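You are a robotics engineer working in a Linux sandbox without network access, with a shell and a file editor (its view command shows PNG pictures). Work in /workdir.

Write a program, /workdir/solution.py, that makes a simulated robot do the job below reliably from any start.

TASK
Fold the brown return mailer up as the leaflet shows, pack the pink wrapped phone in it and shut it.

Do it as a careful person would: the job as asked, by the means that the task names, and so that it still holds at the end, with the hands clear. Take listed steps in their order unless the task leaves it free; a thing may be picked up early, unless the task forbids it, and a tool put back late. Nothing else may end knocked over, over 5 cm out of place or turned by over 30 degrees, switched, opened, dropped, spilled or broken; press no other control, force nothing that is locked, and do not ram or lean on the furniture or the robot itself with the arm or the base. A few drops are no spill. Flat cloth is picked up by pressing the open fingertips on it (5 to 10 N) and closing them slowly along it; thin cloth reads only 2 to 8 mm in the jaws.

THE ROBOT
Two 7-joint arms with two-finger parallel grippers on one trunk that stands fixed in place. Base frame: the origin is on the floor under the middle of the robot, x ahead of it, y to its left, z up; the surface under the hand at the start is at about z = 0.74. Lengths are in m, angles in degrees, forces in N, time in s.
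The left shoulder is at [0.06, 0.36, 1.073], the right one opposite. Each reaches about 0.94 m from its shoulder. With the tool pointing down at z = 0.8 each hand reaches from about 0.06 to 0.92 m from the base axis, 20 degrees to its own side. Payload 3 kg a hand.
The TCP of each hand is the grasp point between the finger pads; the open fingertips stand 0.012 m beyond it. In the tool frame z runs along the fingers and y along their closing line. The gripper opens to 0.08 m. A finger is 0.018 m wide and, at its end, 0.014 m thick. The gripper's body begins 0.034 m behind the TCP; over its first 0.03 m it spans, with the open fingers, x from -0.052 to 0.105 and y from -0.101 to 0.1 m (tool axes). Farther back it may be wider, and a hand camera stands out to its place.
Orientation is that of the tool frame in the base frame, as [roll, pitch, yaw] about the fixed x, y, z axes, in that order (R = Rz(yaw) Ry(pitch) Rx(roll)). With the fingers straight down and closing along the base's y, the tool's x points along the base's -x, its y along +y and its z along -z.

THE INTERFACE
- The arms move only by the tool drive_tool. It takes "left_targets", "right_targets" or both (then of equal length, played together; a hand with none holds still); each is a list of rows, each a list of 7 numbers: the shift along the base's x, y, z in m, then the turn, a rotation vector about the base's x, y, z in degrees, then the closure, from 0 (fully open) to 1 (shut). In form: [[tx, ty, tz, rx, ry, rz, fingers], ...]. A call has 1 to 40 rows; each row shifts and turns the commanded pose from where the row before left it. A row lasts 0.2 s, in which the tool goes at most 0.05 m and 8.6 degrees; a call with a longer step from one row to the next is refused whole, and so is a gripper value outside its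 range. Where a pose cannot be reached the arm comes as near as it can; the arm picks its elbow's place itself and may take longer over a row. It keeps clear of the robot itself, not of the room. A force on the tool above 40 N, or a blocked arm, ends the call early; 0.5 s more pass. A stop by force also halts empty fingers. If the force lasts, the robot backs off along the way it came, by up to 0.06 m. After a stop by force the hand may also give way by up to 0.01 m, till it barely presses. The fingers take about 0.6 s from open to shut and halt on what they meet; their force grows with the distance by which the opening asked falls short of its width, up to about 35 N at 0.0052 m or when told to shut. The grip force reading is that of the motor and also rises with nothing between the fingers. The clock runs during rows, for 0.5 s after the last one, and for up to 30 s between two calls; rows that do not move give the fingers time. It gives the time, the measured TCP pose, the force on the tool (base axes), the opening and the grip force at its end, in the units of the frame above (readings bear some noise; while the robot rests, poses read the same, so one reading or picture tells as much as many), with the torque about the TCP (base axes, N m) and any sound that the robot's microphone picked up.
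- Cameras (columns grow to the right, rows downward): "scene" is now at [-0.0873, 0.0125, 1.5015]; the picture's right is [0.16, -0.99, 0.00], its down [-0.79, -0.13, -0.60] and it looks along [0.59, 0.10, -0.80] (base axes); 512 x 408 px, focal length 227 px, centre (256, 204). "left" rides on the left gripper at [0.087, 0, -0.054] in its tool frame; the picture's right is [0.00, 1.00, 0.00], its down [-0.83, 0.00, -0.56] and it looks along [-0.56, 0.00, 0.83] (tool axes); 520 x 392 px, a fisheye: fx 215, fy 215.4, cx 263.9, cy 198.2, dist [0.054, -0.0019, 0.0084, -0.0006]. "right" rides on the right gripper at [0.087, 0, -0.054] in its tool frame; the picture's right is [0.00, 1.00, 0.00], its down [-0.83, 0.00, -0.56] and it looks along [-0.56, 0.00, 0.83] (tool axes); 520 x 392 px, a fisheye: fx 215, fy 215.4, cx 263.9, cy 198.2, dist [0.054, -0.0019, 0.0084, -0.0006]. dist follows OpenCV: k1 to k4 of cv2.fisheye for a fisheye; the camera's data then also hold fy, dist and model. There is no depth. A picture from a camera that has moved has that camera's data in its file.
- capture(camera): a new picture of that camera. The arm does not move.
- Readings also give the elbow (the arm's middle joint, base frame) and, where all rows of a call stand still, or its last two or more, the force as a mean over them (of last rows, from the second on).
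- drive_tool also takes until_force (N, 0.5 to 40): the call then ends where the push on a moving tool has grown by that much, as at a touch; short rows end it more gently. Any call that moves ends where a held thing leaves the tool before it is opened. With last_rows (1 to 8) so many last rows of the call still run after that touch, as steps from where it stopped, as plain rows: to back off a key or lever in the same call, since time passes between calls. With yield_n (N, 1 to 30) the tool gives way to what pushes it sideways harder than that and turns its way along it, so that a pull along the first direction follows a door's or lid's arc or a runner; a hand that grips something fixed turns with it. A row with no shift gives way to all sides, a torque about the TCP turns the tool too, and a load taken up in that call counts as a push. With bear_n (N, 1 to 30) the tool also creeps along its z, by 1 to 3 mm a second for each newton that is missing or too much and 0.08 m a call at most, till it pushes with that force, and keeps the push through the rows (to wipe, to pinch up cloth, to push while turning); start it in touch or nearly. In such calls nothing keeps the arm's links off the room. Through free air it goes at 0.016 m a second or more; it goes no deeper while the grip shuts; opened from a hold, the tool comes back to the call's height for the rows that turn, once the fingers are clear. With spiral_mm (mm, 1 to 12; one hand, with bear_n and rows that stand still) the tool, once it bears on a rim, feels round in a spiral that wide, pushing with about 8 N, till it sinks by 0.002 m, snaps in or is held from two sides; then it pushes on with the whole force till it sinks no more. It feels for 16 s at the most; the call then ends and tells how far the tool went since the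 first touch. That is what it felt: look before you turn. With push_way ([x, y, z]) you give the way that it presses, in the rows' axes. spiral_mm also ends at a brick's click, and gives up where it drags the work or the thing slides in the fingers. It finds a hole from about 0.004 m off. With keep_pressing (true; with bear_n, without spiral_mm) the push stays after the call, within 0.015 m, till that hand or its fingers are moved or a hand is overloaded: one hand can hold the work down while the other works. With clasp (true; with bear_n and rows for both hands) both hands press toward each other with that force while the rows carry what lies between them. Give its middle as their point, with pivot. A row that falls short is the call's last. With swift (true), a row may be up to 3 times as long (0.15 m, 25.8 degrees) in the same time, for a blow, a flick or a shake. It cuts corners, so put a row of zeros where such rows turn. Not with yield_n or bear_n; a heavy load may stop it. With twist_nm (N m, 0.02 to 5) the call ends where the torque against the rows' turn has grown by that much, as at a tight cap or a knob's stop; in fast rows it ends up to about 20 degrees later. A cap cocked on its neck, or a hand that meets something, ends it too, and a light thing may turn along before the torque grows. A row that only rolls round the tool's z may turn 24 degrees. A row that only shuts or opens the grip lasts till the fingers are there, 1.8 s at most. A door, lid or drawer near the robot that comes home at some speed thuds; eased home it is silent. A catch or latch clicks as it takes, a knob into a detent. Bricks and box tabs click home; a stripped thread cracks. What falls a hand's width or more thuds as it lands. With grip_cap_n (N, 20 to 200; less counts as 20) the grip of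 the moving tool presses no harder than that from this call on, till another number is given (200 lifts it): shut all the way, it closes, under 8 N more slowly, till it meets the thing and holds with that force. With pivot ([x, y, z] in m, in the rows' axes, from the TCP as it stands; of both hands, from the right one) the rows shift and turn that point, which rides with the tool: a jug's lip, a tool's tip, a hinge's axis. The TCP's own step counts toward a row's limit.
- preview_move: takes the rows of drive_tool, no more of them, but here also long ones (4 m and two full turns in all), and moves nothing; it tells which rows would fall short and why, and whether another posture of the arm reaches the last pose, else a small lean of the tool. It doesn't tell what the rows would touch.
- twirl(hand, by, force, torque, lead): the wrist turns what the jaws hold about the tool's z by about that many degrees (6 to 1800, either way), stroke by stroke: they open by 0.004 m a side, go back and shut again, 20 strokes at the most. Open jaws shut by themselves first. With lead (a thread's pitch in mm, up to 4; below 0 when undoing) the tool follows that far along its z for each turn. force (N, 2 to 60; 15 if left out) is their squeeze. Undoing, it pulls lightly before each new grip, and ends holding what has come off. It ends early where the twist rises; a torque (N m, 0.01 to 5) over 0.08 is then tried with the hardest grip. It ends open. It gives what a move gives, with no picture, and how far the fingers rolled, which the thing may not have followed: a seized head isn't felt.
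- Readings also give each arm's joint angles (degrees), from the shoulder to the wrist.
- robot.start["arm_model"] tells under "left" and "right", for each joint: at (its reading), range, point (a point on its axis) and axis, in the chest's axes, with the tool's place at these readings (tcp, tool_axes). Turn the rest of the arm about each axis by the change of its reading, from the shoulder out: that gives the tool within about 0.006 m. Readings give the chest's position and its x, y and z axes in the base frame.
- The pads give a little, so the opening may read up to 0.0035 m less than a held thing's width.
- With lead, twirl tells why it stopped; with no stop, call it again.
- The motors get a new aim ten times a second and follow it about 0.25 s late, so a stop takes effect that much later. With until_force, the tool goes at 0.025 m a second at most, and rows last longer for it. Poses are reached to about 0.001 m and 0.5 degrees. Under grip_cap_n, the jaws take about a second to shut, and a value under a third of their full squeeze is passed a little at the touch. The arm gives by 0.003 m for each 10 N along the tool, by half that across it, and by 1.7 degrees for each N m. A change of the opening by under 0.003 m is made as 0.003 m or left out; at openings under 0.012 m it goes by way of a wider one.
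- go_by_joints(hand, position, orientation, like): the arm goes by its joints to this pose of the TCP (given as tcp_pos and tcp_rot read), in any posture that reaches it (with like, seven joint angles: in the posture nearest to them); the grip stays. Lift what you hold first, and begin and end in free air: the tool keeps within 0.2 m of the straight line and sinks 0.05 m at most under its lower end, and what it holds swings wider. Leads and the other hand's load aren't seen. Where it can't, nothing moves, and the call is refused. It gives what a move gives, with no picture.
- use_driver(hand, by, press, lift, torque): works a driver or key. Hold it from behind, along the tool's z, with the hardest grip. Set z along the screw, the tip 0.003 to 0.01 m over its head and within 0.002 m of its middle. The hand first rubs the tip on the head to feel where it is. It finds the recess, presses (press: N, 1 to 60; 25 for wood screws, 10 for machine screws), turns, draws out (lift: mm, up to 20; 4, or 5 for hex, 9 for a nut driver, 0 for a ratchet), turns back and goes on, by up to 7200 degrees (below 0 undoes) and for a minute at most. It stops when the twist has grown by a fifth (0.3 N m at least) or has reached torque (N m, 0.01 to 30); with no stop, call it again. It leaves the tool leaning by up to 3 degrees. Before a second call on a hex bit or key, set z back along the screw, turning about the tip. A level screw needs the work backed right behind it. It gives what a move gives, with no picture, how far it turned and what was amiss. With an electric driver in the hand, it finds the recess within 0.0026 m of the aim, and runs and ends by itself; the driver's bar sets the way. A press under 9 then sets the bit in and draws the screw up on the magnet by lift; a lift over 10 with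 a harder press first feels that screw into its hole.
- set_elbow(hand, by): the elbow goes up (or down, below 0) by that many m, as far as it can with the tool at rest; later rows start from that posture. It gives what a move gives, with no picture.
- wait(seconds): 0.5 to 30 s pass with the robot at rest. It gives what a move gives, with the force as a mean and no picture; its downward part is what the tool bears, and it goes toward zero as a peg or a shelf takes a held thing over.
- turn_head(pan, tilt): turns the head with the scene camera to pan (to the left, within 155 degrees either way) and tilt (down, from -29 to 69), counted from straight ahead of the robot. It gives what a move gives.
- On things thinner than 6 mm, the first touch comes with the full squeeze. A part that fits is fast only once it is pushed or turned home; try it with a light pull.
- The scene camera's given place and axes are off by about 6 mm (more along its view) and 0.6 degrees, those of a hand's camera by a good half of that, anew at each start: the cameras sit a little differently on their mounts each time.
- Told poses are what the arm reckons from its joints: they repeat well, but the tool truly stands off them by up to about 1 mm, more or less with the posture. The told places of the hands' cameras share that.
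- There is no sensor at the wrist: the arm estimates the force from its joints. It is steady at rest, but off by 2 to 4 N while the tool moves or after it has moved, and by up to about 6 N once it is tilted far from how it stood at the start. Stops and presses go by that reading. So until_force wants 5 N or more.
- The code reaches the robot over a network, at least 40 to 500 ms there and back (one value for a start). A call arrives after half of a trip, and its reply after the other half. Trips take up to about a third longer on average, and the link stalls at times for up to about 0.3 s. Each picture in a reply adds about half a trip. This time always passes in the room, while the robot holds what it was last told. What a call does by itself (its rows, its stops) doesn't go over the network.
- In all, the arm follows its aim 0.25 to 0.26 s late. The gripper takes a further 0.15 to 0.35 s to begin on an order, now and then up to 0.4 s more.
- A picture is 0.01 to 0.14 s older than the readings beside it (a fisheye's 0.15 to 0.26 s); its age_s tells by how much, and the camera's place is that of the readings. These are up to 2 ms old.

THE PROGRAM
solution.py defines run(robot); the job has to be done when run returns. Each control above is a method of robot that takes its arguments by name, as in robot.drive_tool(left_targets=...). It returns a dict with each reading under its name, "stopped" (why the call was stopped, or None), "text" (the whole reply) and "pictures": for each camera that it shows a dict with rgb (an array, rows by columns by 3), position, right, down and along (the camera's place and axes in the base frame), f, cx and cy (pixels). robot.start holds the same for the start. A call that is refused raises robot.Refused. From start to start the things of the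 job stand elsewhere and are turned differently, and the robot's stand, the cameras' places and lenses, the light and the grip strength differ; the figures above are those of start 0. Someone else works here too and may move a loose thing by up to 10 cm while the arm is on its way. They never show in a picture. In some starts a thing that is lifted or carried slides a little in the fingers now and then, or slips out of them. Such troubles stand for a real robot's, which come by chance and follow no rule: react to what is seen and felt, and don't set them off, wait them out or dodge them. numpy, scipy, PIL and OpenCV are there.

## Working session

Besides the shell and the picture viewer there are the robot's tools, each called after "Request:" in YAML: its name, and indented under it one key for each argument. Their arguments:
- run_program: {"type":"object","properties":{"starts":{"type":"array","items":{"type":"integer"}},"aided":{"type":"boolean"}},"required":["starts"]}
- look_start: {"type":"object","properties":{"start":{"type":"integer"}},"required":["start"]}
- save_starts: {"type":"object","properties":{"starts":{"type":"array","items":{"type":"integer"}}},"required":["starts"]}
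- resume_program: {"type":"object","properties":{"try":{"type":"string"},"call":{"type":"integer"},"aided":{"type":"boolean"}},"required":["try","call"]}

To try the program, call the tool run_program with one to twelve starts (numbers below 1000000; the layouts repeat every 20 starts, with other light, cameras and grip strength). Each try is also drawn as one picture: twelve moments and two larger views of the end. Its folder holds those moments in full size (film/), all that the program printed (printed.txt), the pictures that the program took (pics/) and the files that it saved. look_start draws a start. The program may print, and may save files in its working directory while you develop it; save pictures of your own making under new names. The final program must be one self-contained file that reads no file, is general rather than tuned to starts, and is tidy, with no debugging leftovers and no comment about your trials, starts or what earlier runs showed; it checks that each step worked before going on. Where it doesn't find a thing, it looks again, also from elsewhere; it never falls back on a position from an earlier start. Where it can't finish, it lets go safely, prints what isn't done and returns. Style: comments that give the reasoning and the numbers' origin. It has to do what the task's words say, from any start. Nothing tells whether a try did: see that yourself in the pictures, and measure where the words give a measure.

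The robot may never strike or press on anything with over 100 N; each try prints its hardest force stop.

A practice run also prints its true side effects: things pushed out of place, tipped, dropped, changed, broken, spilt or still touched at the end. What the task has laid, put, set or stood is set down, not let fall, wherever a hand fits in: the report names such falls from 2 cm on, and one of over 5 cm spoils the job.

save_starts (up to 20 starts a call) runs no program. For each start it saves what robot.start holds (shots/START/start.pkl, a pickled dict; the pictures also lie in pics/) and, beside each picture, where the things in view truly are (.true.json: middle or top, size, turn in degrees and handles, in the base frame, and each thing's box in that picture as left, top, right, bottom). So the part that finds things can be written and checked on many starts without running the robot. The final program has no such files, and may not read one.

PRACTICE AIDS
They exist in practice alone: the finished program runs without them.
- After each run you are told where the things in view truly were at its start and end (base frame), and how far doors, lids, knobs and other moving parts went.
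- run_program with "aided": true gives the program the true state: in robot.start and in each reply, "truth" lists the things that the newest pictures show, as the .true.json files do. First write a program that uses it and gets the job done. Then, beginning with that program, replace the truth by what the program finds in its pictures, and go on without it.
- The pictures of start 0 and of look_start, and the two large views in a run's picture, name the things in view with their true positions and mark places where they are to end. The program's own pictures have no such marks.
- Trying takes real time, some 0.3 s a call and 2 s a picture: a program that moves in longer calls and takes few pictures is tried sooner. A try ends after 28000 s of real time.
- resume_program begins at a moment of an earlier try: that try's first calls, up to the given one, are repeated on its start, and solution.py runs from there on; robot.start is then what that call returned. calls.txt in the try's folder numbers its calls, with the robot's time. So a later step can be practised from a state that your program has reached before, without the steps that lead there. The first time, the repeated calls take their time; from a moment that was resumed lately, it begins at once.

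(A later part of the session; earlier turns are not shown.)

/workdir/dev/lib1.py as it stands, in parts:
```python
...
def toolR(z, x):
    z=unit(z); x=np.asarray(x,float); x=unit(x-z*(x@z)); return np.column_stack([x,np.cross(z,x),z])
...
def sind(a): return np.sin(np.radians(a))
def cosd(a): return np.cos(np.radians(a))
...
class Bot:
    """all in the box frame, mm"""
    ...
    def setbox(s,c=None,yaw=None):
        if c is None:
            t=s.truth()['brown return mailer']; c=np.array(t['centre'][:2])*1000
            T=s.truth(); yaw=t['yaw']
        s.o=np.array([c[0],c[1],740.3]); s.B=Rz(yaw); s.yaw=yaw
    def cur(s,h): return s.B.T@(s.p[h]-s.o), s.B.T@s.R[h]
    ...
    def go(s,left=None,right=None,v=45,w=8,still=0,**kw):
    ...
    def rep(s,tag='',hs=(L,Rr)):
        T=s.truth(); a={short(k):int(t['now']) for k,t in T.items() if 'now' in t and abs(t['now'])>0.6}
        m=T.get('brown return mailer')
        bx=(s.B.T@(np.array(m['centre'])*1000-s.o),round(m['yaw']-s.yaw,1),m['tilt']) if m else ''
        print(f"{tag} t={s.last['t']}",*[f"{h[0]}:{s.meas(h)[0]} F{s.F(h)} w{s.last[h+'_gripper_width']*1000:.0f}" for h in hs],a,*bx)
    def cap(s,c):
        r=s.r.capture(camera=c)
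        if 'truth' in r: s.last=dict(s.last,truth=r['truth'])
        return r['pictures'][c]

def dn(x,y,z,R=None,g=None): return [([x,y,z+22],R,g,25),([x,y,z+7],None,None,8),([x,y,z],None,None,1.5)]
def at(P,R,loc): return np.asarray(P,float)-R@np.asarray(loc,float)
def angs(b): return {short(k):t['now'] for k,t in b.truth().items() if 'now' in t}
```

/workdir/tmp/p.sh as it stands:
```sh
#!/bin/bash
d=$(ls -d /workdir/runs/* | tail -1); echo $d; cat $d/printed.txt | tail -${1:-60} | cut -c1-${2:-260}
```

Request:
run_program:
  starts: [5]
  aided: true

```text
start 5: the program ran to its end; ended at 21 s after 14 calls; force stops 0; side effects: return box is still touched; picture: runs/012_start5/film.png
truly, at the start (base frame, m): brown return mailer middle [0.392, 0.106, 0.741], turned -113.0 degrees; pink wrapped phone middle [0.368, -0.133, 0.751], turned 164.0 degrees; brown return mailer inside top [0.396, 0.104, 0.743], turned -113.0 degrees; brown return mailer left inner wall middle [0.456, 0.26, 0.741], turned to 0.0 degrees (shut 90.0, open 0.0); brown return mailer left wall top middle [0.447, 0.237, 0.741], turned to 0.0 degrees (shut 90.0, open 0.0); brown return mailer left outer wall middle [0.437, 0.213, 0.741], turned to -0.0 degrees (shut 90.0, open 0.0); brown return mailer left front ear middle [0.368, 0.237, 0.741], turned to -0.0 degrees (shut 90.0, open 0.0); brown return mailer left back ear middle [0.502, 0.181, 0.741], turned to 0.0 degrees (shut 90.0, open 0.0); brown return mailer left lid wing middle [0.566, 0.139, 0.741], turned to 0.0 degrees (shut 90.0, open 0.0); brown return mailer front wall middle [0.324, 0.135, 0.741], turned to 0.0 degrees (shut 90.0, open 0.0); brown return mailer back wall middle [0.46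, 0.077, 0.741], turned to -0.0 degrees (shut 90.0, open 0.0); brown return mailer right lid wing middle [0.491, -0.041, 0.741], turned to 0.0 degrees (shut 90.0, open 0.0); red front shell middle [0.514, -0.368, 0.751], turned -90.0 degrees; brown return mailer lid middle [0.527, 0.049, 0.741], turned to -0.0 degrees (shut 90.0, open 0.0); brown return mailer right back ear middle [0.416, -0.025, 0.741], turned to 0.0 degrees (shut 90.0, open 0.0); white keypad middle [0.374, -0.368, 0.756], turned -90.0 degrees
truly, at the end (base frame, m): brown return mailer middle [0.393, 0.107, 0.741], turned -113.0 degrees; pink wrapped phone middle [0.368, -0.133, 0.751], turned 164.0 degrees; brown return mailer inside top [0.397, 0.105, 0.743], turned -113.0 degrees; brown return mailer back wall middle [0.462, 0.078, 0.742], turned to 0.4 degrees (shut 90.0, open 0.0); brown return mailer front wall middle [0.325, 0.135, 0.742], turned to 1.1 degrees (shut 90.0, open 0.0); brown return mailer left back ear middle [0.503, 0.182, 0.742], turned to 0.0 degrees (shut 90.0, open 0.0); brown return mailer left outer wall middle [0.438, 0.214, 0.742], turned to 0.0 degrees (shut 90.0, open 0.0); brown return mailer left front ear middle [0.369, 0.238, 0.742], turned to -0.0 degrees (shut 90.0, open 0.0); brown return mailer lid middle [0.528, 0.05, 0.742], turned to 0.1 degrees (shut 90.0, open 0.0); brown return mailer left wall top middle [0.448, 0.237, 0.742], turned to -0.0 degrees (shut 90.0, open 0.0); brown return mailer left lid wing middle [0.568, 0.14, 0.742], turned to 0.0 degrees (shut 90.0, open 0.0); brown return mailer right back ear middle [0.417, -0.025, 0.742], turned to 0.0 degrees (shut 90.0, open 0.0); brown return mailer left inner wall middle [0.458, 0.261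, 0.742], turned to -0.0 degrees (shut 90.0, open 0.0); brown return mailer right front ear middle [0.283, 0.031, 0.742], turned to -0.0 degrees (shut 90.0, open 0.0); brown return mailer right outer wall middle [0.349, 0.0, 0.742], turned to 0.1 degrees (shut 90.0, open 0.0); brown return mailer right lid wing middle [0.492, -0.041, 0.742], turned to 0.0 degrees (shut 90.0, open 0.0)
truly, parts that move: brown return mailer left inner wall turns from 90 (shut) to 0 (open) degrees: 0 at the start, 0 to 0 on the way, -0 at the end; brown return mailer left wall top turns from 90 (shut) to 0 (open) degrees: 0 at the start, 0 to 0 on the way, -0 at the end; brown return mailer left outer wall turns from 90 (shut) to 0 (open) degrees: -0 at the start, -0 to -0 on the way, 0 at the end; brown return mailer left front ear turns from 90 (shut) to 0 (open) degrees: -0 at the start, -0 to -0 on the way, -0 at the end; brown return mailer left back ear turns from 90 (shut) to 0 (open) degrees: 0 at the start, 0 to 0 on the way, 0 at the end; brown return mailer left lid wing turns from 90 (shut) to 0 (open) degrees: 0 at the start, 0 to 0 on the way, 0 at the end; brown return mailer front wall turns from 90 (shut) to 0 (open) degrees: 0 at the start, 0 to 1.2 on the way, 1.1 at the end; brown return mailer back wall turns from 90 (shut) to 0 (open) degrees: -0 at the start, -0 to 0.5 on the way, 0.4 at the end
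down t=6.8 l:[ -27.6 -109.    13.1] F[ 0.9  2.2 -2.4] w0 r:[-29.1  41.4  17.3] F[ 5.2 -0.8 13.8] w0 {} [0.  0.  0.7] 0.0 0
touch t=9.4 l:[ -27.9 -104.3   12.4] F[-1.7 -2.9 -2.4] w0 {} [-0.4  0.9  1.7] 0.0 0
load 20 t=11.7 l:[ -27.5 -100.9   27.4] F[ 1.4  0.6 -2.5] w0 {'fwall': 1} [-0.4  0.9  0.7] 0.0 0
    torque [0.05, 0.11, -0.21]
   release t=13.3 l:[ -27.3 -108.8   27.6] F[ 0.6  0.7 -0.1] w0 {'fwall': 1} [-1.3  0.5  0.7] 0.0 0
touch t=15.6 l:[ -27.9 -104.2   13.3] F[-0.2 -1.9  0.7] w0 {'fwall': 0} [-1.3  0.5  0.7] 0.0 0
load 40 t=18.6 l:[-27.5 -94.   40.2] F[-0.4  0.9 -1.3] w0 {'fwall': 1} [-1.3  0.5  0.7] 0.0 0
    torque [-0.21, 0.13, -0.14]
   release t=20.4 l:[ -27.7 -108.5   40.9] F[ 2.6 -1.8 -1.5] w0 {'fwall': 1} [-1.3  0.5  0.7] 0.0 0
```

```bash
cd /workdir; cat > dev/e7.py <<'E'
def run(robot):
    b=Bot(robot); b.setbox()
    RR=toolR([-sind(15),0,-cosd(15)],[1,0,0])
    def RT(t): return toolR([sind(t),0,-cosd(t)],[0,-1,0])
    R=RT(3); sg=-np.sign(R[0,1]); toe=[0,sg*40,12.4]
    Y=-66
    b.go(left=[(at([-140,Y,110],R,toe),R,0)],right=[([70,0,120],RR,0.15)])
    b.cap('left'); b.setbox()
    p=at([-140,Y,1.0],R,toe)
    b.go(left=dn(*p),right=dn(*at([72,0,-2],RR,[9,0,12.4])),still=2)
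    b.cap('left'); b.rep('down')
    a0=0
    for amax in (20,40,60,80,100,120,140):
        r=45.5-(1.2 if a0<25 else 0.3)
        dz=0 if a0<4 else 3
        def P(a): 
            if a<=90: return [-90-r*cosd(a)-1.5*sind(a),Y,max(1,1+r*sind(a)-dz)]
            return [-90-38*cosd(a)-1.5*sind(a),Y,1.5+38*sind(a)-1.5*cosd(a)]
        b.go(left=[(at(np.add(P(a0),[-4,0,0]),R,toe),)],v=10)
        b.go(left=[(at(P(a0),R,toe),)],v=2,still=1); b.rep('touch',[L])
        W=[(at(P(a),R,toe),) for a in np.linspace(a0,amax,int((amax-a0)/4)+2)[1:]]
        b.go(left=W,still=2); b.rep(f'load {amax}')
        p=b.cur(L)[0]
        back=max(6,min(P(amax)[0]+140,45))
        b.go(left=[(p+[-back,0,0],)],v=4,still=2); b.rep('   release')
        a0=angs(b).get('Lfear',0)
        if amax==60 and a0<2: break
    robot.wait(seconds=20); b.cap('left'); b.rep('later',[L])
E
cat dev/lib1.py dev/e7.py > solution.py
```

```text
(no output)
```

Request:
run_program:
  starts: [5]
  aided: true

```text
start 5: the program ran to its end; ended at 87 s after 34 calls; force stops 0; side effects: return box is still touched; picture: runs/013_start5/film.png
truly, at the start (base frame, m): brown return mailer middle [0.392, 0.106, 0.741], turned -113.0 degrees; pink wrapped phone middle [0.368, -0.133, 0.751], turned 164.0 degrees; brown return mailer inside top [0.396, 0.104, 0.743], turned -113.0 degrees; brown return mailer left inner wall middle [0.456, 0.26, 0.741], turned to 0.0 degrees (shut 90.0, open 0.0); brown return mailer left wall top middle [0.447, 0.237, 0.741], turned to 0.0 degrees (shut 90.0, open 0.0); brown return mailer left outer wall middle [0.437, 0.213, 0.741], turned to -0.0 degrees (shut 90.0, open 0.0); brown return mailer left front ear middle [0.368, 0.237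, 0.741], turned to -0.0 degrees (shut 90.0, open 0.0); brown return mailer left back ear middle [0.502, 0.181, 0.741], turned to 0.0 degrees (shut 90.0, open 0.0); brown return mailer left lid wing middle [0.566, 0.139, 0.741], turned to 0.0 degrees (shut 90.0, open 0.0); brown return mailer front wall middle [0.324, 0.135, 0.741], turned to 0.0 degrees (shut 90.0, open 0.0); brown return mailer back wall middle [0.46, 0.077, 0.741], turned to -0.0 degrees (shut 90.0, open 0.0); brown return mailer right lid wing middle [0.491, -0.041, 0.741], turned to 0.0 degrees (shut 90.0, open 0.0); red front shell middle [0.514, -0.368, 0.751], turned -90.0 degrees; brown return mailer lid middle [0.527, 0.049, 0.741], turned to -0.0 degrees (shut 90.0, open 0.0); brown return mailer right back ear middle [0.416, -0.025, 0.741], turned to 0.0 degrees (shut 90.0, open 0.0); white keypad middle [0.374, -0.368, 0.756], turned -90.0 degrees
truly, at the end (base frame, m): brown return mailer middle [0.392, 0.106, 0.741], turned -113.0 degrees; pink wrapped phone middle [0.368, -0.133, 0.751], turned 164.0 degrees; brown return mailer inside top [0.396, 0.105, 0.743], turned -113.0 degrees; brown return mailer left front ear middle [0.362, 0.224, 0.762], turned to 70.8 degrees (shut 90.0, open 0.0); brown return mailer right outer wall middle [0.348, -0.001, 0.742], turned to 0.0 degrees (shut 90.0, open 0.0); brown return mailer right wall top middle [0.338, -0.025, 0.742], turned to -0.0 degrees (shut 90.0, open 0.0); brown return mailer front wall middle [0.324, 0.134, 0.742], turned to 0.0 degrees (shut 90.0, open 0.0); brown return mailer right front ear middle [0.282, 0.031, 0.742], turned to 0.0 degrees (shut 90.0, open 0.0); brown return mailer right back ear middle [0.416,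 -0.025, 0.742], turned to 0.0 degrees (shut 90.0, open 0.0); brown return mailer left outer wall middle [0.437, 0.213, 0.742], turned to 0.0 degrees (shut 90.0, open 0.0); brown return mailer back wall middle [0.461, 0.078, 0.742], turned to 0.0 degrees (shut 90.0, open 0.0); brown return mailer right inner wall middle [0.328, -0.048, 0.742], turned to -0.0 degrees (shut 90.0, open 0.0); brown return mailer left wall top middle [0.446, 0.237, 0.742], turned to -0.0 degrees (shut 90.0, open 0.0); brown return mailer left inner wall middle [0.456, 0.26, 0.742], turned to -0.0 degrees (shut 90.0, open 0.0); brown return mailer left back ear middle [0.502, 0.182, 0.742], turned to 0.0 degrees (shut 90.0, open 0.0); brown return mailer right lid wing middle [0.491, -0.041, 0.742], turned to 0.0 degrees (shut 90.0, open 0.0)
truly, parts that move: brown return mailer left inner wall turns from 90 (shut) to 0 (open) degrees: 0 at the start, 0 to 0 on the way, -0 at the end; brown return mailer left wall top turns from 90 (shut) to 0 (open) degrees: 0 at the start, 0 to 0 on the way, -0 at the end; brown return mailer left outer wall turns from 90 (shut) to 0 (open) degrees: -0 at the start, -0 to -0 on the way, 0 at the end; brown return mailer left front ear turns from 90 (shut) to 0 (open) degrees: -0 at the start, -0 to 134.1 on the way, 70.8 at the end; brown return mailer left back ear turns from 90 (shut) to 0 (open) degrees: 0 at the start, 0 to 0 on the way, 0 at the end; brown return mailer left lid wing turns from 90 (shut) to 0 (open) degrees: 0 at the start, 0 to 0 on the way, 0 at the end; brown return mailer front wall turns from 90 (shut) to 0 (open) degrees: 0 at the start, 0 to 0.1 on the way, 0 at the end; brown return mailer back wall turns from 90 (shut) to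 0 (open) degrees: -0 at the start, -0 to -0 on the way, 0 at the end
 0.2 0.1] w80 r:[66.9  0.  16.9] F[ 2.8 -0.4 10.2] w68 {'Lfear': 2} [0.  0.  0.7] 0.0 0
   release t=11.6 l:[-100.6  -66.3   30.2] F[ 2.3 -0.2 -1.4] w80 r:[66.8  0.  16.9] F[ 2.8 -0.4 10.2] w68 {'Lfear': 2} [0.  0.  0.7] 0.0 0
touch t=13.9 l:[-96.6 -67.   16.8] F[-4.2 -0.1  0.2] w80 {'Lfear': 2} [0.  0.  0.7] 1.0 0
load 40 t=16.9 l:[-86.9 -66.8  44. ] F[-3.2 -1.6  0.3] w80 r:[67.  -0.  16.9] F[ 3.6 -0.2 10.5] w68 {'Lfear': 38} [0.  0.  0.7] 1.0 0
   release t=18.7 l:[-100.2  -66.8   43.5] F[ 0.1  0.6 -0.7] w80 r:[66.8  0.  16.9] F[ 2.7 -0.4 10.2] w68 {'Lfear': 14} [0.  0.  0.7] 0.0 0
touch t=21.1 l:[-95.2 -66.8  23.7] F[-3.6 -2.6 -0.3] w80 {'Lfear': 15} [0.  0.  0.7] 1.0 0
load 60 t=24.5 l:[-74.2 -66.7  50.6] F[ 2.2  0.8 -2. ] w80 r:[66.8  0.  16.9] F[ 3.1 -0.3 10.3] w68 {'Lfear': 60} [0.  0.  0.7] 1.0 0
   release t=26.9 l:[-100.9  -66.5   50.7] F[ 2.6 -0.2 -1.6] w80 r:[66.8  0.  16.9] F[ 2.7 -0.4 10.2] w68 {'Lfear': 28} [0.  0.  0.7] 1.0 0
touch t=29.1 l:[-91.8 -67.1  33.6] F[-0.5 -1.1 -1.3] w80 {'Lfear': 29} [0.  0.  0.7] 1.0 0
load 80 t=32.9 l:[-60.3 -66.7  56.4] F[-0.  -0.7 -2.3] w80 r:[66.7  0.1 16.9] F[ 2.5 -0.5 10. ] w68 {'Lfear': 78} [0.  0.  0.7] 1.0 0
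   release t=36.1 l:[-100.7  -66.9   56.8] F[-1.  -0.7 -4.3] w80 r:[66.7  0.1 16.9] F[ 2.4 -0.2 10. ] w68 {'Lfear': 38} [0.  0.  0.7] 0.0 0
touch t=38.3 l:[-87.4 -66.3  40.5] F[-0.3  0.4  0.1] w80 {'Lfear': 39} [0.  0.  0.7] 0.0 0
load 100 t=42.5 l:[-45.7 -67.4  53.2] F[ 1.1  2.1 -2.1] w80 r:[66.6  0.  16.9] F[ 2.  -0.1 10. ] w68 {'Lfear': 98} [0.  0.  0.7] 0.0 0
   release t=46.0 l:[-91.2 -67.   53.2] F[ 0.4  0.5 -2.7] w80 r:[66.6  0.  16.9] F[ 2.2 -0.3  9.9] w68 {'Lfear': 49} [0.  0.  0.7] 0.0 0
touch t=48.0 l:[-81.3 -67.4  45.9] F[-0.2 -0.4 -1.3] w80 {'Lfear': 49} [0.  0.  0.7] 0.0 0
load 120 t=52.6 l:[-33.6 -66.8  49.7] F[-0.5  2.1 -0.6] w80 r:[66.5  0.1 16.9] F[ 2.  -0.3 10. ] w68 {'Lfear': 118} [0.  0.  0.7] 0.0 0
   release t=56.0 l:[-79.1 -67.6  49.5] F[ 0.3  1.2 -2.1] w80 r:[66.5  0.1 16.9] F[ 1.8 -0.3 10. ] w68 {'Lfear': 60} [0.  0.  0.7] 0.0 0
touch t=58.0 l:[-75.  -67.2  51.1] F[-1.1  1.6 -3.3] w80 {'Lfear': 60} [0.  0.  0.7] 0.0 0
load 140 t=63.0 l:[-25.5 -66.6  43.3] F[-9.4 -3.4  3.6] w80 r:[67.3 -0.  17.1] F[6.4 2.  9.7] w68 {'Lfear': 134} [ 0.4 -0.9  0.7] 1.0 0
   release t=66.4 l:[-69.2 -67.2  41.2] F[ 1.3  0.8 -0.5] w80 r:[66.7 -0.2 16.9] F[3.3 0.5 8.6] w68 {'Lfear': 70} [0.  0.  0.7] 0.0 0
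later t=66.4 l:[-69.2 -67.2  41.2] F[ 1.3  0.8 -0.5] w80 {'Lfear': 70} [0.  0.  0.7] 0.0 0
```

```bash
cd /workdir; cat runs/013_start5/calls.txt | tr '\n' ';'; cat > dev/e8.py <<'E'
def run(robot):
    b=Bot(robot); b.setbox([392,106],-113)
    def RT(t): return toolR([sind(t),0,-cosd(t)],[0,-1,0])
    R=RT(3); sg=-np.sign(R[0,1]); toe=[0,sg*40,12.4]
    Y=-66
    b.go(right=[([150,0,100],)]); b.cap('left'); b.rep('s')
    def P(a): return [-90-38*cosd(a)-1.5*sind(a),Y,1.5+38*sind(a)-1.5*cosd(a)]
    def cyc(amax,hold=0):
        W=[(at(P(a),R,toe),) for a in np.linspace(60,amax,int((amax-60)/6)+2)]
        b.go(left=W,still=2); 
        if hold: robot.wait(seconds=hold); b.go(left=[(None,)])
        b.rep(f'load {amax} {hold}',[L])
        b.go(left=W[::-1]+[(at(P(50),R,toe),)],still=2); b.rep('   release',[L])
    b.go(left=[(at(P(50),R,toe),)])
    cyc(120); cyc(120); cyc(120,15); cyc(135); cyc(150); cyc(165); cyc(174)
    b.cap('left')
E
cat dev/lib1.py dev/e8.py > solution.py
```

```text
1 2.4 s drive_tool;2 2.5 s capture;3 5.7 s drive_tool;4 5.8 s capture;5 6.7 s drive_tool;6 8.0 s drive_tool;7 10.2 s drive_tool;8 11.6 s drive_tool;9 12.6 s drive_tool;10 13.9 s drive_tool;11 16.9 s drive_tool;12 18.7 s drive_tool;13 19.9 s drive_tool;14 21.1 s drive_tool;15 24.5 s drive_tool;16 26.9 s drive_tool;17 27.9 s drive_tool;18 29.1 s drive_tool;19 32.9 s drive_tool;20 36.1 s drive_tool;21 37.1 s drive_tool;22 38.3 s drive_tool;23 42.5 s drive_tool;24 46.0 s drive_tool;25 46.8 s drive_tool;26 48.0 s drive_tool;27 52.6 s drive_tool;28 56.0 s drive_tool;29 56.8 s drive_tool;30 58.0 s drive_tool;31 63.0 s drive_tool;32 66.4 s drive_tool;33 87.0 s wait;34 87.1 s capture;
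```

Request:
resume_program:
  try: "013_start5"
  call: 24
  aided: true

```text
start 5: the program ran to its end; ended at 123 s after 20 calls; force stops 0; side effects: none; picture: runs/014_start5/film.png
truly, at the start (base frame, m): brown return mailer middle [0.392, 0.106, 0.741], turned -113.0 degrees; pink wrapped phone middle [0.368, -0.133, 0.751], turned 164.0 degrees; brown return mailer inside top [0.396, 0.104, 0.743], turned -113.0 degrees; brown return mailer left inner wall middle [0.456, 0.26, 0.741], turned to 0.0 degrees (shut 90.0, open 0.0); brown return mailer left wall top middle [0.447, 0.237, 0.741], turned to 0.0 degrees (shut 90.0, open 0.0); brown return mailer left outer wall middle [0.437, 0.213, 0.741], turned to -0.0 degrees (shut 90.0, open 0.0); brown return mailer left front ear middle [0.368, 0.237, 0.741], turned to -0.0 degrees (shut 90.0, open 0.0); brown return mailer left back ear middle [0.502, 0.181, 0.741], turned to 0.0 degrees (shut 90.0, open 0.0); brown return mailer left lid wing middle [0.566, 0.139, 0.741], turned to 0.0 degrees (shut 90.0, open 0.0); brown return mailer front wall middle [0.324, 0.135, 0.741], turned to 0.0 degrees (shut 90.0, open 0.0); brown return mailer back wall middle [0.46, 0.077, 0.741], turned to -0.0 degrees (shut 90.0, open 0.0); brown return mailer right lid wing middle [0.491, -0.041, 0.741], turned to 0.0 degrees (shut 90.0, open 0.0); red front shell middle [0.514, -0.368, 0.751], turned -90.0 degrees; brown return mailer lid middle [0.527, 0.049, 0.741], turned to -0.0 degrees (shut 90.0, open 0.0); brown return mailer right back ear middle [0.416, -0.025, 0.741], turned to 0.0 degrees (shut 90.0, open 0.0); white keypad middle [0.374, -0.368, 0.756], turned -90.0 degrees
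truly, at the end (base frame, m): brown return mailer middle [0.389, 0.089, 0.742], turned -108.0 degrees; pink wrapped phone middle [0.368, -0.133, 0.751], turned 164.0 degrees; brown return mailer inside top [0.393, 0.088, 0.743], turned -108.0 degrees; brown return mailer left front ear middle [0.353, 0.211, 0.758], turned to 48.4 degrees (shut 90.0, open 0.0); brown return mailer left outer wall middle [0.426, 0.199, 0.742], turned to 0.0 degrees (shut 90.0, open 0.0); brown return mailer left wall top middle [0.434, 0.223, 0.742], turned to -0.0 degrees (shut 90.0, open 0.0); brown return mailer right wall top middle [0.344, -0.046, 0.742], turned to 0.0 degrees (shut 90.0, open 0.0); brown return mailer right outer wall middle [0.352, -0.021, 0.742], turned to 0.0 degrees (shut 90.0, open 0.0); brown return mailer right inner wall middle [0.336, -0.069, 0.742], turned to 0.0 degrees (shut 90.0, open 0.0); brown return mailer left inner wall middle [0.442, 0.247, 0.742], turned to -0.0 degrees (shut 90.0, open 0.0); brown return mailer front wall middle [0.319, 0.112, 0.742], turned to 0.0 degrees (shut 90.0, open 0.0); brown return mailer right front ear middle [0.285, 0.006, 0.742], turned to 0.0 degrees (shut 90.0, open 0.0); brown return mailer right back ear middle [0.423, -0.04, 0.742], turned to 0.0 degrees (shut 90.0, open 0.0); brown return mailer left back ear middle [0.493, 0.172, 0.742], turned to 0.0 degrees (shut 90.0, open 0.0); brown return mailer back wall middle [0.459, 0.065, 0.742], turned to -0.0 degrees (shut 90.0, open 0.0); brown return mailer right lid wing middle [0.499, -0.051, 0.742], turned to 0.0 degrees (shut 90.0, open 0.0)
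truly, parts that move: brown return mailer left inner wall turns from 90 (shut) to 0 (open) degrees: 0 at the start, 0 to 0 on the way, -0 at the end; brown return mailer left wall top turns from 90 (shut) to 0 (open) degrees: 0 at the start, 0 to 0 on the way, -0 at the end; brown return mailer left outer wall turns from 90 (shut) to 0 (open) degrees: -0 at the start, -0 to -0 on the way, 0 at the end; brown return mailer left front ear turns from 90 (shut) to 0 (open) degrees: -0 at the start, -0 to 98.8 on the way, 48.4 at the end; brown return mailer left back ear turns from 90 (shut) to 0 (open) degrees: 0 at the start, 0 to 0 on the way, 0 at the end; brown return mailer left lid wing turns from 90 (shut) to 0 (open) degrees: 0 at the start, 0 to 0 on the way, 0 at the end; brown return mailer front wall turns from 90 (shut) to 0 (open) degrees: 0 at the start, 0 to 0.1 on the way, 0 at the end; brown return mailer back wall turns from 90 (shut) to 0 (open) degrees: -0 at the start, -0 to -0 on the way, -0 at the end
s t=47.2 l:[-91.3 -66.5  52.8] F[ 0.6  0.2 -2. ] w80 r:[150.1  -0.9  95.4] F[ 0.1  0.5 -2. ] w68 {'Lfear': 49} [ 0.4 -0.9  0.7] 0.0 0
load 120 0 t=51.5 l:[-33.1 -66.5  49.9] F[-0.3 -0.3 -1.3] w80 {'Lfear': 49} [16.8  3.9  1.7] 5.0 0
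   release t=55.1 l:[-76.4 -66.7  44.3] F[-0.4 -0.3 -0.5] w80 {'Lfear': 49} [16.8  3.9  1.7] 5.0 0
load 120 0 t=58.5 l:[-33.7 -66.1  49.9] F[-0.3  0.3  0.2] w80 {'Lfear': 49} [16.8  3.9  1.7] 5.0 0
   release t=62.2 l:[-76.4 -66.3  43.7] F[-0.5  1.2 -0.7] w80 {'Lfear': 49} [16.8  3.9  1.7] 5.0 0
load 120 15 t=82.0 l:[-33.3 -66.6  50. ] F[ 0.7  1.1 -0.4] w80 {'Lfear': 49} [16.8  3.9  1.7] 5.0 0
   release t=85.6 l:[-76.4 -66.3  44.8] F[ 1.8  0.2 -0.2] w80 {'Lfear': 49} [16.8  3.9  1.7] 5.0 0
load 135 0 t=89.4 l:[-24.9 -66.4  44.4] F[ 0.6 -1.2 -2. ] w80 {'Lfear': 48} [16.8  3.9  1.7] 5.0 0
   release t=93.4 l:[-75.6 -66.3  43.9] F[ 1.1 -0.2  0.8] w80 {'Lfear': 48} [16.8  3.9  1.7] 5.0 0
load 150 0 t=97.8 l:[-18.5 -66.1  37.1] F[-0.1  1.3 -1.7] w80 {'Lfear': 48} [16.8  3.9  1.7] 5.0 0
   release t=102.4 l:[-76.  -66.3  44.2] F[-1.3  0.8 -1.9] w80 {'Lfear': 48} [16.8  3.9  1.7] 5.0 0
load 165 0 t=107.3 l:[-14.8 -66.   27.3] F[3.5 0.4 0.1] w80 {'Lfear': 48} [16.8  3.9  1.7] 5.0 0
   release t=112.3 l:[-76.1 -66.5  44.2] F[ 0.5  1.8 -0.6] w80 {'Lfear': 48} [16.8  3.9  1.7] 5.0 0
load 174 0 t=117.5 l:[-12.9 -66.5  21.6] F[-1.4 -0.1 -0.8] w80 {'Lfear': 48} [16.8  3.9  1.7] 5.0 0
   release t=122.9 l:[-76.1 -66.4  44.1] F[ 2.1  0.9 -1.4] w80 {'Lfear': 48} [16.8  3.9  1.7] 5.0 0
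```

```bash
cd /workdir; sed -i "s|b.go(right=\[(\[150,0,100\],)\]); |b.go(right=[([70,0,40],)]+dn(*at([165,0,-1],b.cur(Rr)[1],[9,0,12.4]))); |" dev/e8.py; grep -n "b.go(right" dev/e8.py; cat dev/lib1.py dev/e8.py > solution.py
```

```text
6:    b.go(right=[([70,0,40],)]+dn(*at([165,0,-1],b.cur(Rr)[1],[9,0,12.4]))); b.cap('left'); b.rep('s')
```

Request:
resume_program:
  try: "013_start5"
  call: 24
  aided: true

```text
start 5: the program ran to its end; ended at 125 s after 20 calls; force stops 0; side effects: return box right inner is still touched; picture: runs/015_start5/film.png
truly, at the start (base frame, m): brown return mailer middle [0.392, 0.106, 0.741], turned -113.0 degrees; pink wrapped phone middle [0.368, -0.133, 0.751], turned 164.0 degrees; brown return mailer inside top [0.396, 0.104, 0.743], turned -113.0 degrees; brown return mailer left inner wall middle [0.456, 0.26, 0.741], turned to 0.0 degrees (shut 90.0, open 0.0); brown return mailer left wall top middle [0.447, 0.237, 0.741], turned to 0.0 degrees (shut 90.0, open 0.0); brown return mailer left outer wall middle [0.437, 0.213, 0.741], turned to -0.0 degrees (shut 90.0, open 0.0); brown return mailer left front ear middle [0.368, 0.237, 0.741], turned to -0.0 degrees (shut 90.0, open 0.0); brown return mailer left back ear middle [0.502, 0.181, 0.741], turned to 0.0 degrees (shut 90.0, open 0.0); brown return mailer left lid wing middle [0.566, 0.139, 0.741], turned to 0.0 degrees (shut 90.0, open 0.0); brown return mailer front wall middle [0.324, 0.135, 0.741], turned to 0.0 degrees (shut 90.0, open 0.0); brown return mailer back wall middle [0.46, 0.077, 0.741], turned to -0.0 degrees (shut 90.0, open 0.0); brown return mailer right lid wing middle [0.491, -0.041, 0.741], turned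 to 0.0 degrees (shut 90.0, open 0.0); red front shell middle [0.514, -0.368, 0.751], turned -90.0 degrees; brown return mailer lid middle [0.527, 0.049, 0.741], turned to -0.0 degrees (shut 90.0, open 0.0); brown return mailer right back ear middle [0.416, -0.025, 0.741], turned to 0.0 degrees (shut 90.0, open 0.0); white keypad middle [0.374, -0.368, 0.756], turned -90.0 degrees
truly, at the end (base frame, m): brown return mailer middle [0.392, 0.106, 0.742], turned -112.0 degrees; pink wrapped phone middle [0.368, -0.133, 0.751], turned 164.0 degrees; brown return mailer inside top [0.396, 0.105, 0.743], turned -112.0 degrees; brown return mailer right inner wall middle [0.328, -0.048, 0.741], turned to 0.3 degrees (shut 90.0, open 0.0); brown return mailer right wall top middle [0.338, -0.025, 0.741], turned to -0.2 degrees (shut 90.0, open 0.0); brown return mailer left front ear middle [0.358, 0.215, 0.763], turned to 95.8 degrees (shut 90.0, open 0.0); brown return mailer right outer wall middle [0.347, -0.001, 0.742], turned to -0.0 degrees (shut 90.0, open 0.0); brown return mailer right front ear middle [0.282, 0.031, 0.742], turned to 0.0 degrees (shut 90.0, open 0.0); brown return mailer left outer wall middle [0.436, 0.213, 0.742], turned to 0.0 degrees (shut 90.0, open 0.0); brown return mailer front wall middle [0.324, 0.134, 0.742], turned to 0.0 degrees (shut 90.0, open 0.0); brown return mailer right back ear middle [0.416, -0.025, 0.742], turned to 0.0 degrees (shut 90.0, open 0.0); brown return mailer left wall top middle [0.446, 0.237, 0.742], turned to -0.0 degrees (shut 90.0, open 0.0); brown return mailer left inner wall middle [0.456, 0.26, 0.742], turned to -0.0 degrees (shut 90.0, open 0.0); brown return mailer left back ear middle [0.502, 0.182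, 0.742], turned to 0.0 degrees (shut 90.0, open 0.0); brown return mailer right lid wing middle [0.491, -0.041, 0.742], turned to 0.0 degrees (shut 90.0, open 0.0); brown return mailer back wall middle [0.46, 0.078, 0.742], turned to -0.0 degrees (shut 90.0, open 0.0)
truly, parts that move: brown return mailer left inner wall turns from 90 (shut) to 0 (open) degrees: 0 at the start, 0 to 0 on the way, -0 at the end; brown return mailer left wall top turns from 90 (shut) to 0 (open) degrees: 0 at the start, 0 to 0 on the way, -0 at the end; brown return mailer left outer wall turns from 90 (shut) to 0 (open) degrees: -0 at the start, -0 to -0 on the way, 0 at the end; brown return mailer left front ear turns from 90 (shut) to 0 (open) degrees: -0 at the start, -0 to 172 on the way, 95.8 at the end; brown return mailer left back ear turns from 90 (shut) to 0 (open) degrees: 0 at the start, 0 to 0 on the way, 0 at the end; brown return mailer left lid wing turns from 90 (shut) to 0 (open) degrees: 0 at the start, 0 to 0 on the way, 0 at the end; brown return mailer front wall turns from 90 (shut) to 0 (open) degrees: 0 at the start, 0 to 0 on the way, 0 at the end; brown return mailer back wall turns from 90 (shut) to 0 (open) degrees: -0 at the start, -0 to -0 on the way, -0 at the end
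s t=49.0 l:[-91.  -66.7  53.1] F[ 1.   0.7 -2.4] w80 r:[159.8  -0.5  16.5] F[ 4.4 -0.4 22.7] w68 {'Lfear': 49} [0.  0.  1.7] 0.0 0
load 120 0 t=53.3 l:[-33.3 -66.2  50.1] F[-0.9  1.   0.9] w80 {'Lfear': 118} [0.  0.  1.7] 0.0 0
   release t=56.9 l:[-76.8 -66.3  44.7] F[-0.7 -0.2 -2. ] w80 {'Lfear': 60} [0.  0.  1.7] 0.0 0
load 120 0 t=60.3 l:[-33.6 -66.5  50. ] F[-1.4 -0.9 -1.9] w80 {'Lfear': 117} [0.  0.  1.7] 0.0 0
   release t=63.9 l:[-76.5 -66.8  44.3] F[ 0.1 -1.2 -1.8] w80 {'Lfear': 64} [0.  0.  1.7] 0.0 0
load 120 15 t=83.7 l:[-33.9 -66.8  50. ] F[ 0.9  0.4 -1.2] w80 {'Lfear': 117} [0.  0.  1.7] 1.0 0
   release t=87.3 l:[-76.4 -66.4  44.1] F[ 0.5  0.5 -0.1] w80 {'Lfear': 69} [0.  0.  1.7] 1.0 0
load 135 0 t=91.2 l:[-25.1 -66.3  44.4] F[ 0.8 -1.6 -1.3] w80 {'Lfear': 132} [0.  0.  1.7] 1.0 0
   release t=95.2 l:[-76.  -67.   44.1] F[ 0.4  0.4 -1.4] w80 {'Lfear': 73} [0.  0.  1.7] 1.0 0
load 150 0 t=99.6 l:[-18.6 -65.8  36.5] F[ 1.4 -0.4 -0.1] w80 {'Lfear': 148} [0.  0.  1.7] 1.0 0
   release t=104.2 l:[-76.1 -66.3  44.4] F[-0.6 -0.4 -2.4] w80 {'Lfear': 80} [0.  0.  1.7] 1.0 0
load 165 0 t=109.0 l:[-14.3 -66.2  27.8] F[ 1.   0.7 -0.4] w80 {'Lfear': 163} [0.  0.  1.7] 1.0 0
   release t=114.0 l:[-76.2 -66.4  44.5] F[ 0.6  1.2 -0.7] w80 {'Lfear': 89} [0.  0.  1.7] 1.0 0
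load 174 0 t=119.4 l:[-13.  -66.4  22.1] F[2.  2.7 1.9] w80 {'Lfear': 172} [0.  0.  1.7] 1.0 0
   release t=124.8 l:[-76.2 -66.6  44.1] F[-0.3  0.3  0.1] w80 {'Lfear': 95} [0.  0.  1.7] 1.0 0
```

```bash
cd /workdir; cat > dev/e9.py <<'E'
def run(robot):
    b=Bot(robot); b.setbox()
    RR=toolR([-sind(15),0,-cosd(15)],[1,0,0])
    def RT(t): return toolR([0,sind(t),-cosd(t)],[-1,0,0])
    R=RT(3); sg=-np.sign(R[1,1]); toe=[0,sg*40,12.4]
    X=-62
    b.go(left=[(at([X,-100,110],R,toe),R,0)],right=[([70,0,120],RR,0.1)])
    b.cap('left'); b.setbox()
    p=at([X,-100,1.0],R,toe)
    b.go(left=dn(*p),right=dn(*at([68,0,-5],RR,[9,0,12.4])),still=2)
    b.cap('left'); b.rep('down')
    r=43.3
    def P(a): 
        if a<=90: return [X,-51.4-r*cosd(a)-1.5*sind(a),1+r*sind(a)]
        return [X,-51.4-38*cosd(a)-1.5*sind(a),1.5+38*sind(a)-1.5*cosd(a)]
    def arc(a0,a1): return [(at(P(a),R,toe),) for a in np.linspace(a0,a1,int(abs(a1-a0)/4)+2)[1:]]
    b.go(left=[(at(P(0),R,toe),)],v=1.5,still=1); b.rep('touch')
    for a0,a1 in ((0,8),(8,20),(20,40),(40,90)):
        b.go(left=arc(a0,a1)); b.rep(f'load {a1}')
    if angs(b).get('fwall',0)<45: return
    b.go(left=[(b.cur(L)[0]+[0,-40,-6],)],v=5); b.rep('release',[L])
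    b.go(right=[([70,0,40],)]+dn(*at([170,0,-1],RR,[9,0,12.4]))); b.rep('holder')
    def P(a): return [X,-51.4-38*cosd(a)-1.5*sind(a),1.5+38*sind(a)-1.5*cosd(a)]
    def cyc(amax,hold=0):
        W=[(at(P(a),R,toe),) for a in np.linspace(60,amax,int((amax-60)/6)+2)]
        b.go(left=W,still=2); 
        if hold: robot.wait(seconds=hold); b.go(left=[(None,)])
        b.rep(f'load {amax} {hold}',[L])
        b.go(left=W[::-1]+[(at(P(50),R,toe),)],still=2); b.rep('   release',[L])
    cyc(130); cyc(130); cyc(130); cyc(130); cyc(130,25); cyc(130); cyc(172); cyc(172);
    b.cap('left')
    # reverse: the other finger pulls the wall back
    toeB=[0,-sg*40,12.4]
    def Q(a): return [X,-51.4-36*cosd(a)+1.5*sind(a),1.5+36*sind(a)+1.5*cosd(a)]
    R2=RT(-3)
    b.go(left=[(at(Q(115),R2,toeB),R2)],v=6)
    for amin in (70,45,20,5):
        W=[(at(Q(a),R2,toeB),) for a in np.linspace(115,amin,int((115-amin)/6)+2)]
        b.go(left=W,still=2); b.rep(f'reverse {amin}',[L])
        b.go(left=W[::-1],still=2); b.rep('   release',[L])
E
cat dev/lib1.py dev/e9.py > solution.py
```

```text
(no output)
```

Request:
run_program:
  starts: [5]
  aided: true

```text
start 5: the program ran to its end; ended at 16 s after 9 calls; force stops 0; side effects: return box is still touched; picture: runs/016_start5/film.png
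truly, at the start (base frame, m): brown return mailer middle [0.392, 0.106, 0.741], turned -113.0 degrees; pink wrapped phone middle [0.368, -0.133, 0.751], turned 164.0 degrees; brown return mailer inside top [0.396, 0.104, 0.743], turned -113.0 degrees; brown return mailer left inner wall middle [0.456, 0.26, 0.741], turned to 0.0 degrees (shut 90.0, open 0.0); brown return mailer left wall top middle [0.447, 0.237, 0.741], turned to 0.0 degrees (shut 90.0, open 0.0); brown return mailer left outer wall middle [0.437, 0.213, 0.741], turned to -0.0 degrees (shut 90.0, open 0.0); brown return mailer left front ear middle [0.368, 0.237, 0.741], turned to -0.0 degrees (shut 90.0, open 0.0); brown return mailer left back ear middle [0.502, 0.181, 0.741], turned to 0.0 degrees (shut 90.0, open 0.0); brown return mailer left lid wing middle [0.566, 0.139, 0.741], turned to 0.0 degrees (shut 90.0, open 0.0); brown return mailer front wall middle [0.324, 0.135, 0.741], turned to 0.0 degrees (shut 90.0, open 0.0); brown return mailer back wall middle [0.46, 0.077, 0.741], turned to -0.0 degrees (shut 90.0, open 0.0); brown return mailer right lid wing middle [0.491, -0.041, 0.741], turned to 0.0 degrees (shut 90.0, open 0.0); red front shell middle [0.514, -0.368, 0.751], turned -90.0 degrees; brown return mailer lid middle [0.527, 0.049, 0.741], turned to -0.0 degrees (shut 90.0, open 0.0); brown return mailer right back ear middle [0.416, -0.025, 0.741], turned to 0.0 degrees (shut 90.0, open 0.0); white keypad middle [0.374, -0.368, 0.756], turned -90.0 degrees
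truly, at the end (base frame, m): brown return mailer middle [0.392, 0.106, 0.741], turned -113.0 degrees; pink wrapped phone middle [0.368, -0.133, 0.751], turned 164.0 degrees; brown return mailer inside top [0.396, 0.105, 0.743], turned -113.0 degrees; brown return mailer right outer wall middle [0.347, 0.0, 0.742], turned to 0.0 degrees (shut 90.0, open 0.0); brown return mailer left outer wall middle [0.438, 0.213, 0.742], turned to 0.0 degrees (shut 90.0, open 0.0); brown return mailer right wall top middle [0.337, -0.024, 0.742], turned to -0.0 degrees (shut 90.0, open 0.0); brown return mailer right front ear middle [0.282, 0.032, 0.742], turned to 0.0 degrees (shut 90.0, open 0.0); brown return mailer right back ear middle [0.416, -0.025, 0.742], turned to 0.0 degrees (shut 90.0, open 0.0); brown return mailer left front ear middle [0.369, 0.238, 0.742], turned to 0.0 degrees (shut 90.0, open 0.0); brown return mailer front wall middle [0.325, 0.135, 0.742], turned to 1.4 degrees (shut 90.0, open 0.0); brown return mailer left wall top middle [0.448, 0.237, 0.742], turned to -0.0 degrees (shut 90.0, open 0.0); brown return mailer back wall middle [0.461, 0.078, 0.742], turned to 0.0 degrees (shut 90.0, open 0.0); brown return mailer right inner wall middle [0.327, -0.047, 0.742], turned to -0.0 degrees (shut 90.0, open 0.0); brown return mailer left back ear middle [0.503, 0.181, 0.742], turned to 0.0 degrees (shut 90.0, open 0.0); brown return mailer left inner wall middle [0.458, 0.26, 0.742], turned to -0.0 degrees (shut 90.0, open 0.0); brown return mailer right lid wing middle [0.491, -0.041, 0.742], turned to 0.0 degrees (shut 90.0, open 0.0)
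truly, parts that move: brown return mailer left inner wall turns from 90 (shut) to 0 (open) degrees: 0 at the start, 0 to 0 on the way, -0 at the end; brown return mailer left wall top turns from 90 (shut) to 0 (open) degrees: 0 at the start, 0 to 0 on the way, -0 at the end; brown return mailer left outer wall turns from 90 (shut) to 0 (open) degrees: -0 at the start, -0 to -0 on the way, 0 at the end; brown return mailer left front ear turns from 90 (shut) to 0 (open) degrees: -0 at the start, -0 to -0 on the way, 0 at the end; brown return mailer left back ear turns from 90 (shut) to 0 (open) degrees: 0 at the start, 0 to 0 on the way, 0 at the end; brown return mailer left lid wing turns from 90 (shut) to 0 (open) degrees: 0 at the start, 0 to 0 on the way, 0 at the end; brown return mailer front wall turns from 90 (shut) to 0 (open) degrees: 0 at the start, 0 to 1.4 on the way, 1.4 at the end; brown return mailer back wall turns from 90 (shut) to 0 (open) degrees: -0 at the start, -0 to -0 on the way, 0 at the end
down t=7.0 l:[-62.4 -61.3  14.9] F[ 1.4  1.9 -2.3] w80 r:[62.6  0.1 16.7] F[ 3.7  1.9 16.9] w72 {} [0.  0.  0.7] 0.0 0
touch t=8.7 l:[-62.9 -56.6  15.3] F[ 0.6 -0.1 -1.8] w80 r:[62.6  0.1 16.7] F[ 3.4  1.9 16.6] w72 {} [0.  0.  0.7] 0.0 0
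load 8 t=9.9 l:[-62.9 -54.8  21.2] F[ 1.2  0.6 -0.8] w80 r:[62.5  0.1 16.8] F[ 3.5  2.  16.7] w72 {'fwall': 1} [0.  0.  0.7] 0.0 0
load 20 t=11.3 l:[-62.9 -53.7  29.4] F[ 1.6  0.3 -2.2] w80 r:[62.5  0.2 16.8] F[ 3.   2.1 16.4] w72 {'fwall': 1} [0.  0.  0.7] 0.0 0
load 40 t=13.2 l:[-62.4 -46.2  43. ] F[ 0.9 -0.3  0.1] w80 r:[62.5  0.2 16.8] F[ 3.1  2.2 16.2] w72 {'fwall': 1} [0.  0.  0.7] 0.0 0
load 90 t=16.4 l:[-63.  -13.8  58.2] F[ 1.1 -1.  -1.5] w80 r:[62.4  0.2 16.8] F[ 3.7  1.9 17.2] w72 {'fwall': 1} [0.  0.  0.7] 0.0 0
```

```bash
cd /workdir; tmp/p.sh 60 170 | head -12
```

```text
/workdir/runs/016_start5
down t=7.0 l:[-62.4 -61.3  14.9] F[ 1.4  1.9 -2.3] w80 r:[62.6  0.1 16.7] F[ 3.7  1.9 16.9] w72 {} [0.  0.  0.7] 0.0 0
touch t=8.7 l:[-62.9 -56.6  15.3] F[ 0.6 -0.1 -1.8] w80 r:[62.6  0.1 16.7] F[ 3.4  1.9 16.6] w72 {} [0.  0.  0.7] 0.0 0
load 8 t=9.9 l:[-62.9 -54.8  21.2] F[ 1.2  0.6 -0.8] w80 r:[62.5  0.1 16.8] F[ 3.5  2.  16.7] w72 {'fwall': 1} [0.  0.  0.7] 0.0 0
load 20 t=11.3 l:[-62.9 -53.7  29.4] F[ 1.6  0.3 -2.2] w80 r:[62.5  0.2 16.8] F[ 3.   2.1 16.4] w72 {'fwall': 1} [0.  0.  0.7] 0.0 0
load 40 t=13.2 l:[-62.4 -46.2  43. ] F[ 0.9 -0.3  0.1] w80 r:[62.5  0.2 16.8] F[ 3.1  2.2 16.2] w72 {'fwall': 1} [0.  0.  0.7] 0.0 0
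load 90 t=16.4 l:[-63.  -13.8  58.2] F[ 1.1 -1.  -1.5] w80 r:[62.4  0.2 16.8] F[ 3.7  1.9 17.2] w72 {'fwall': 1} [0.  0.  0.7] 0.0 0
```

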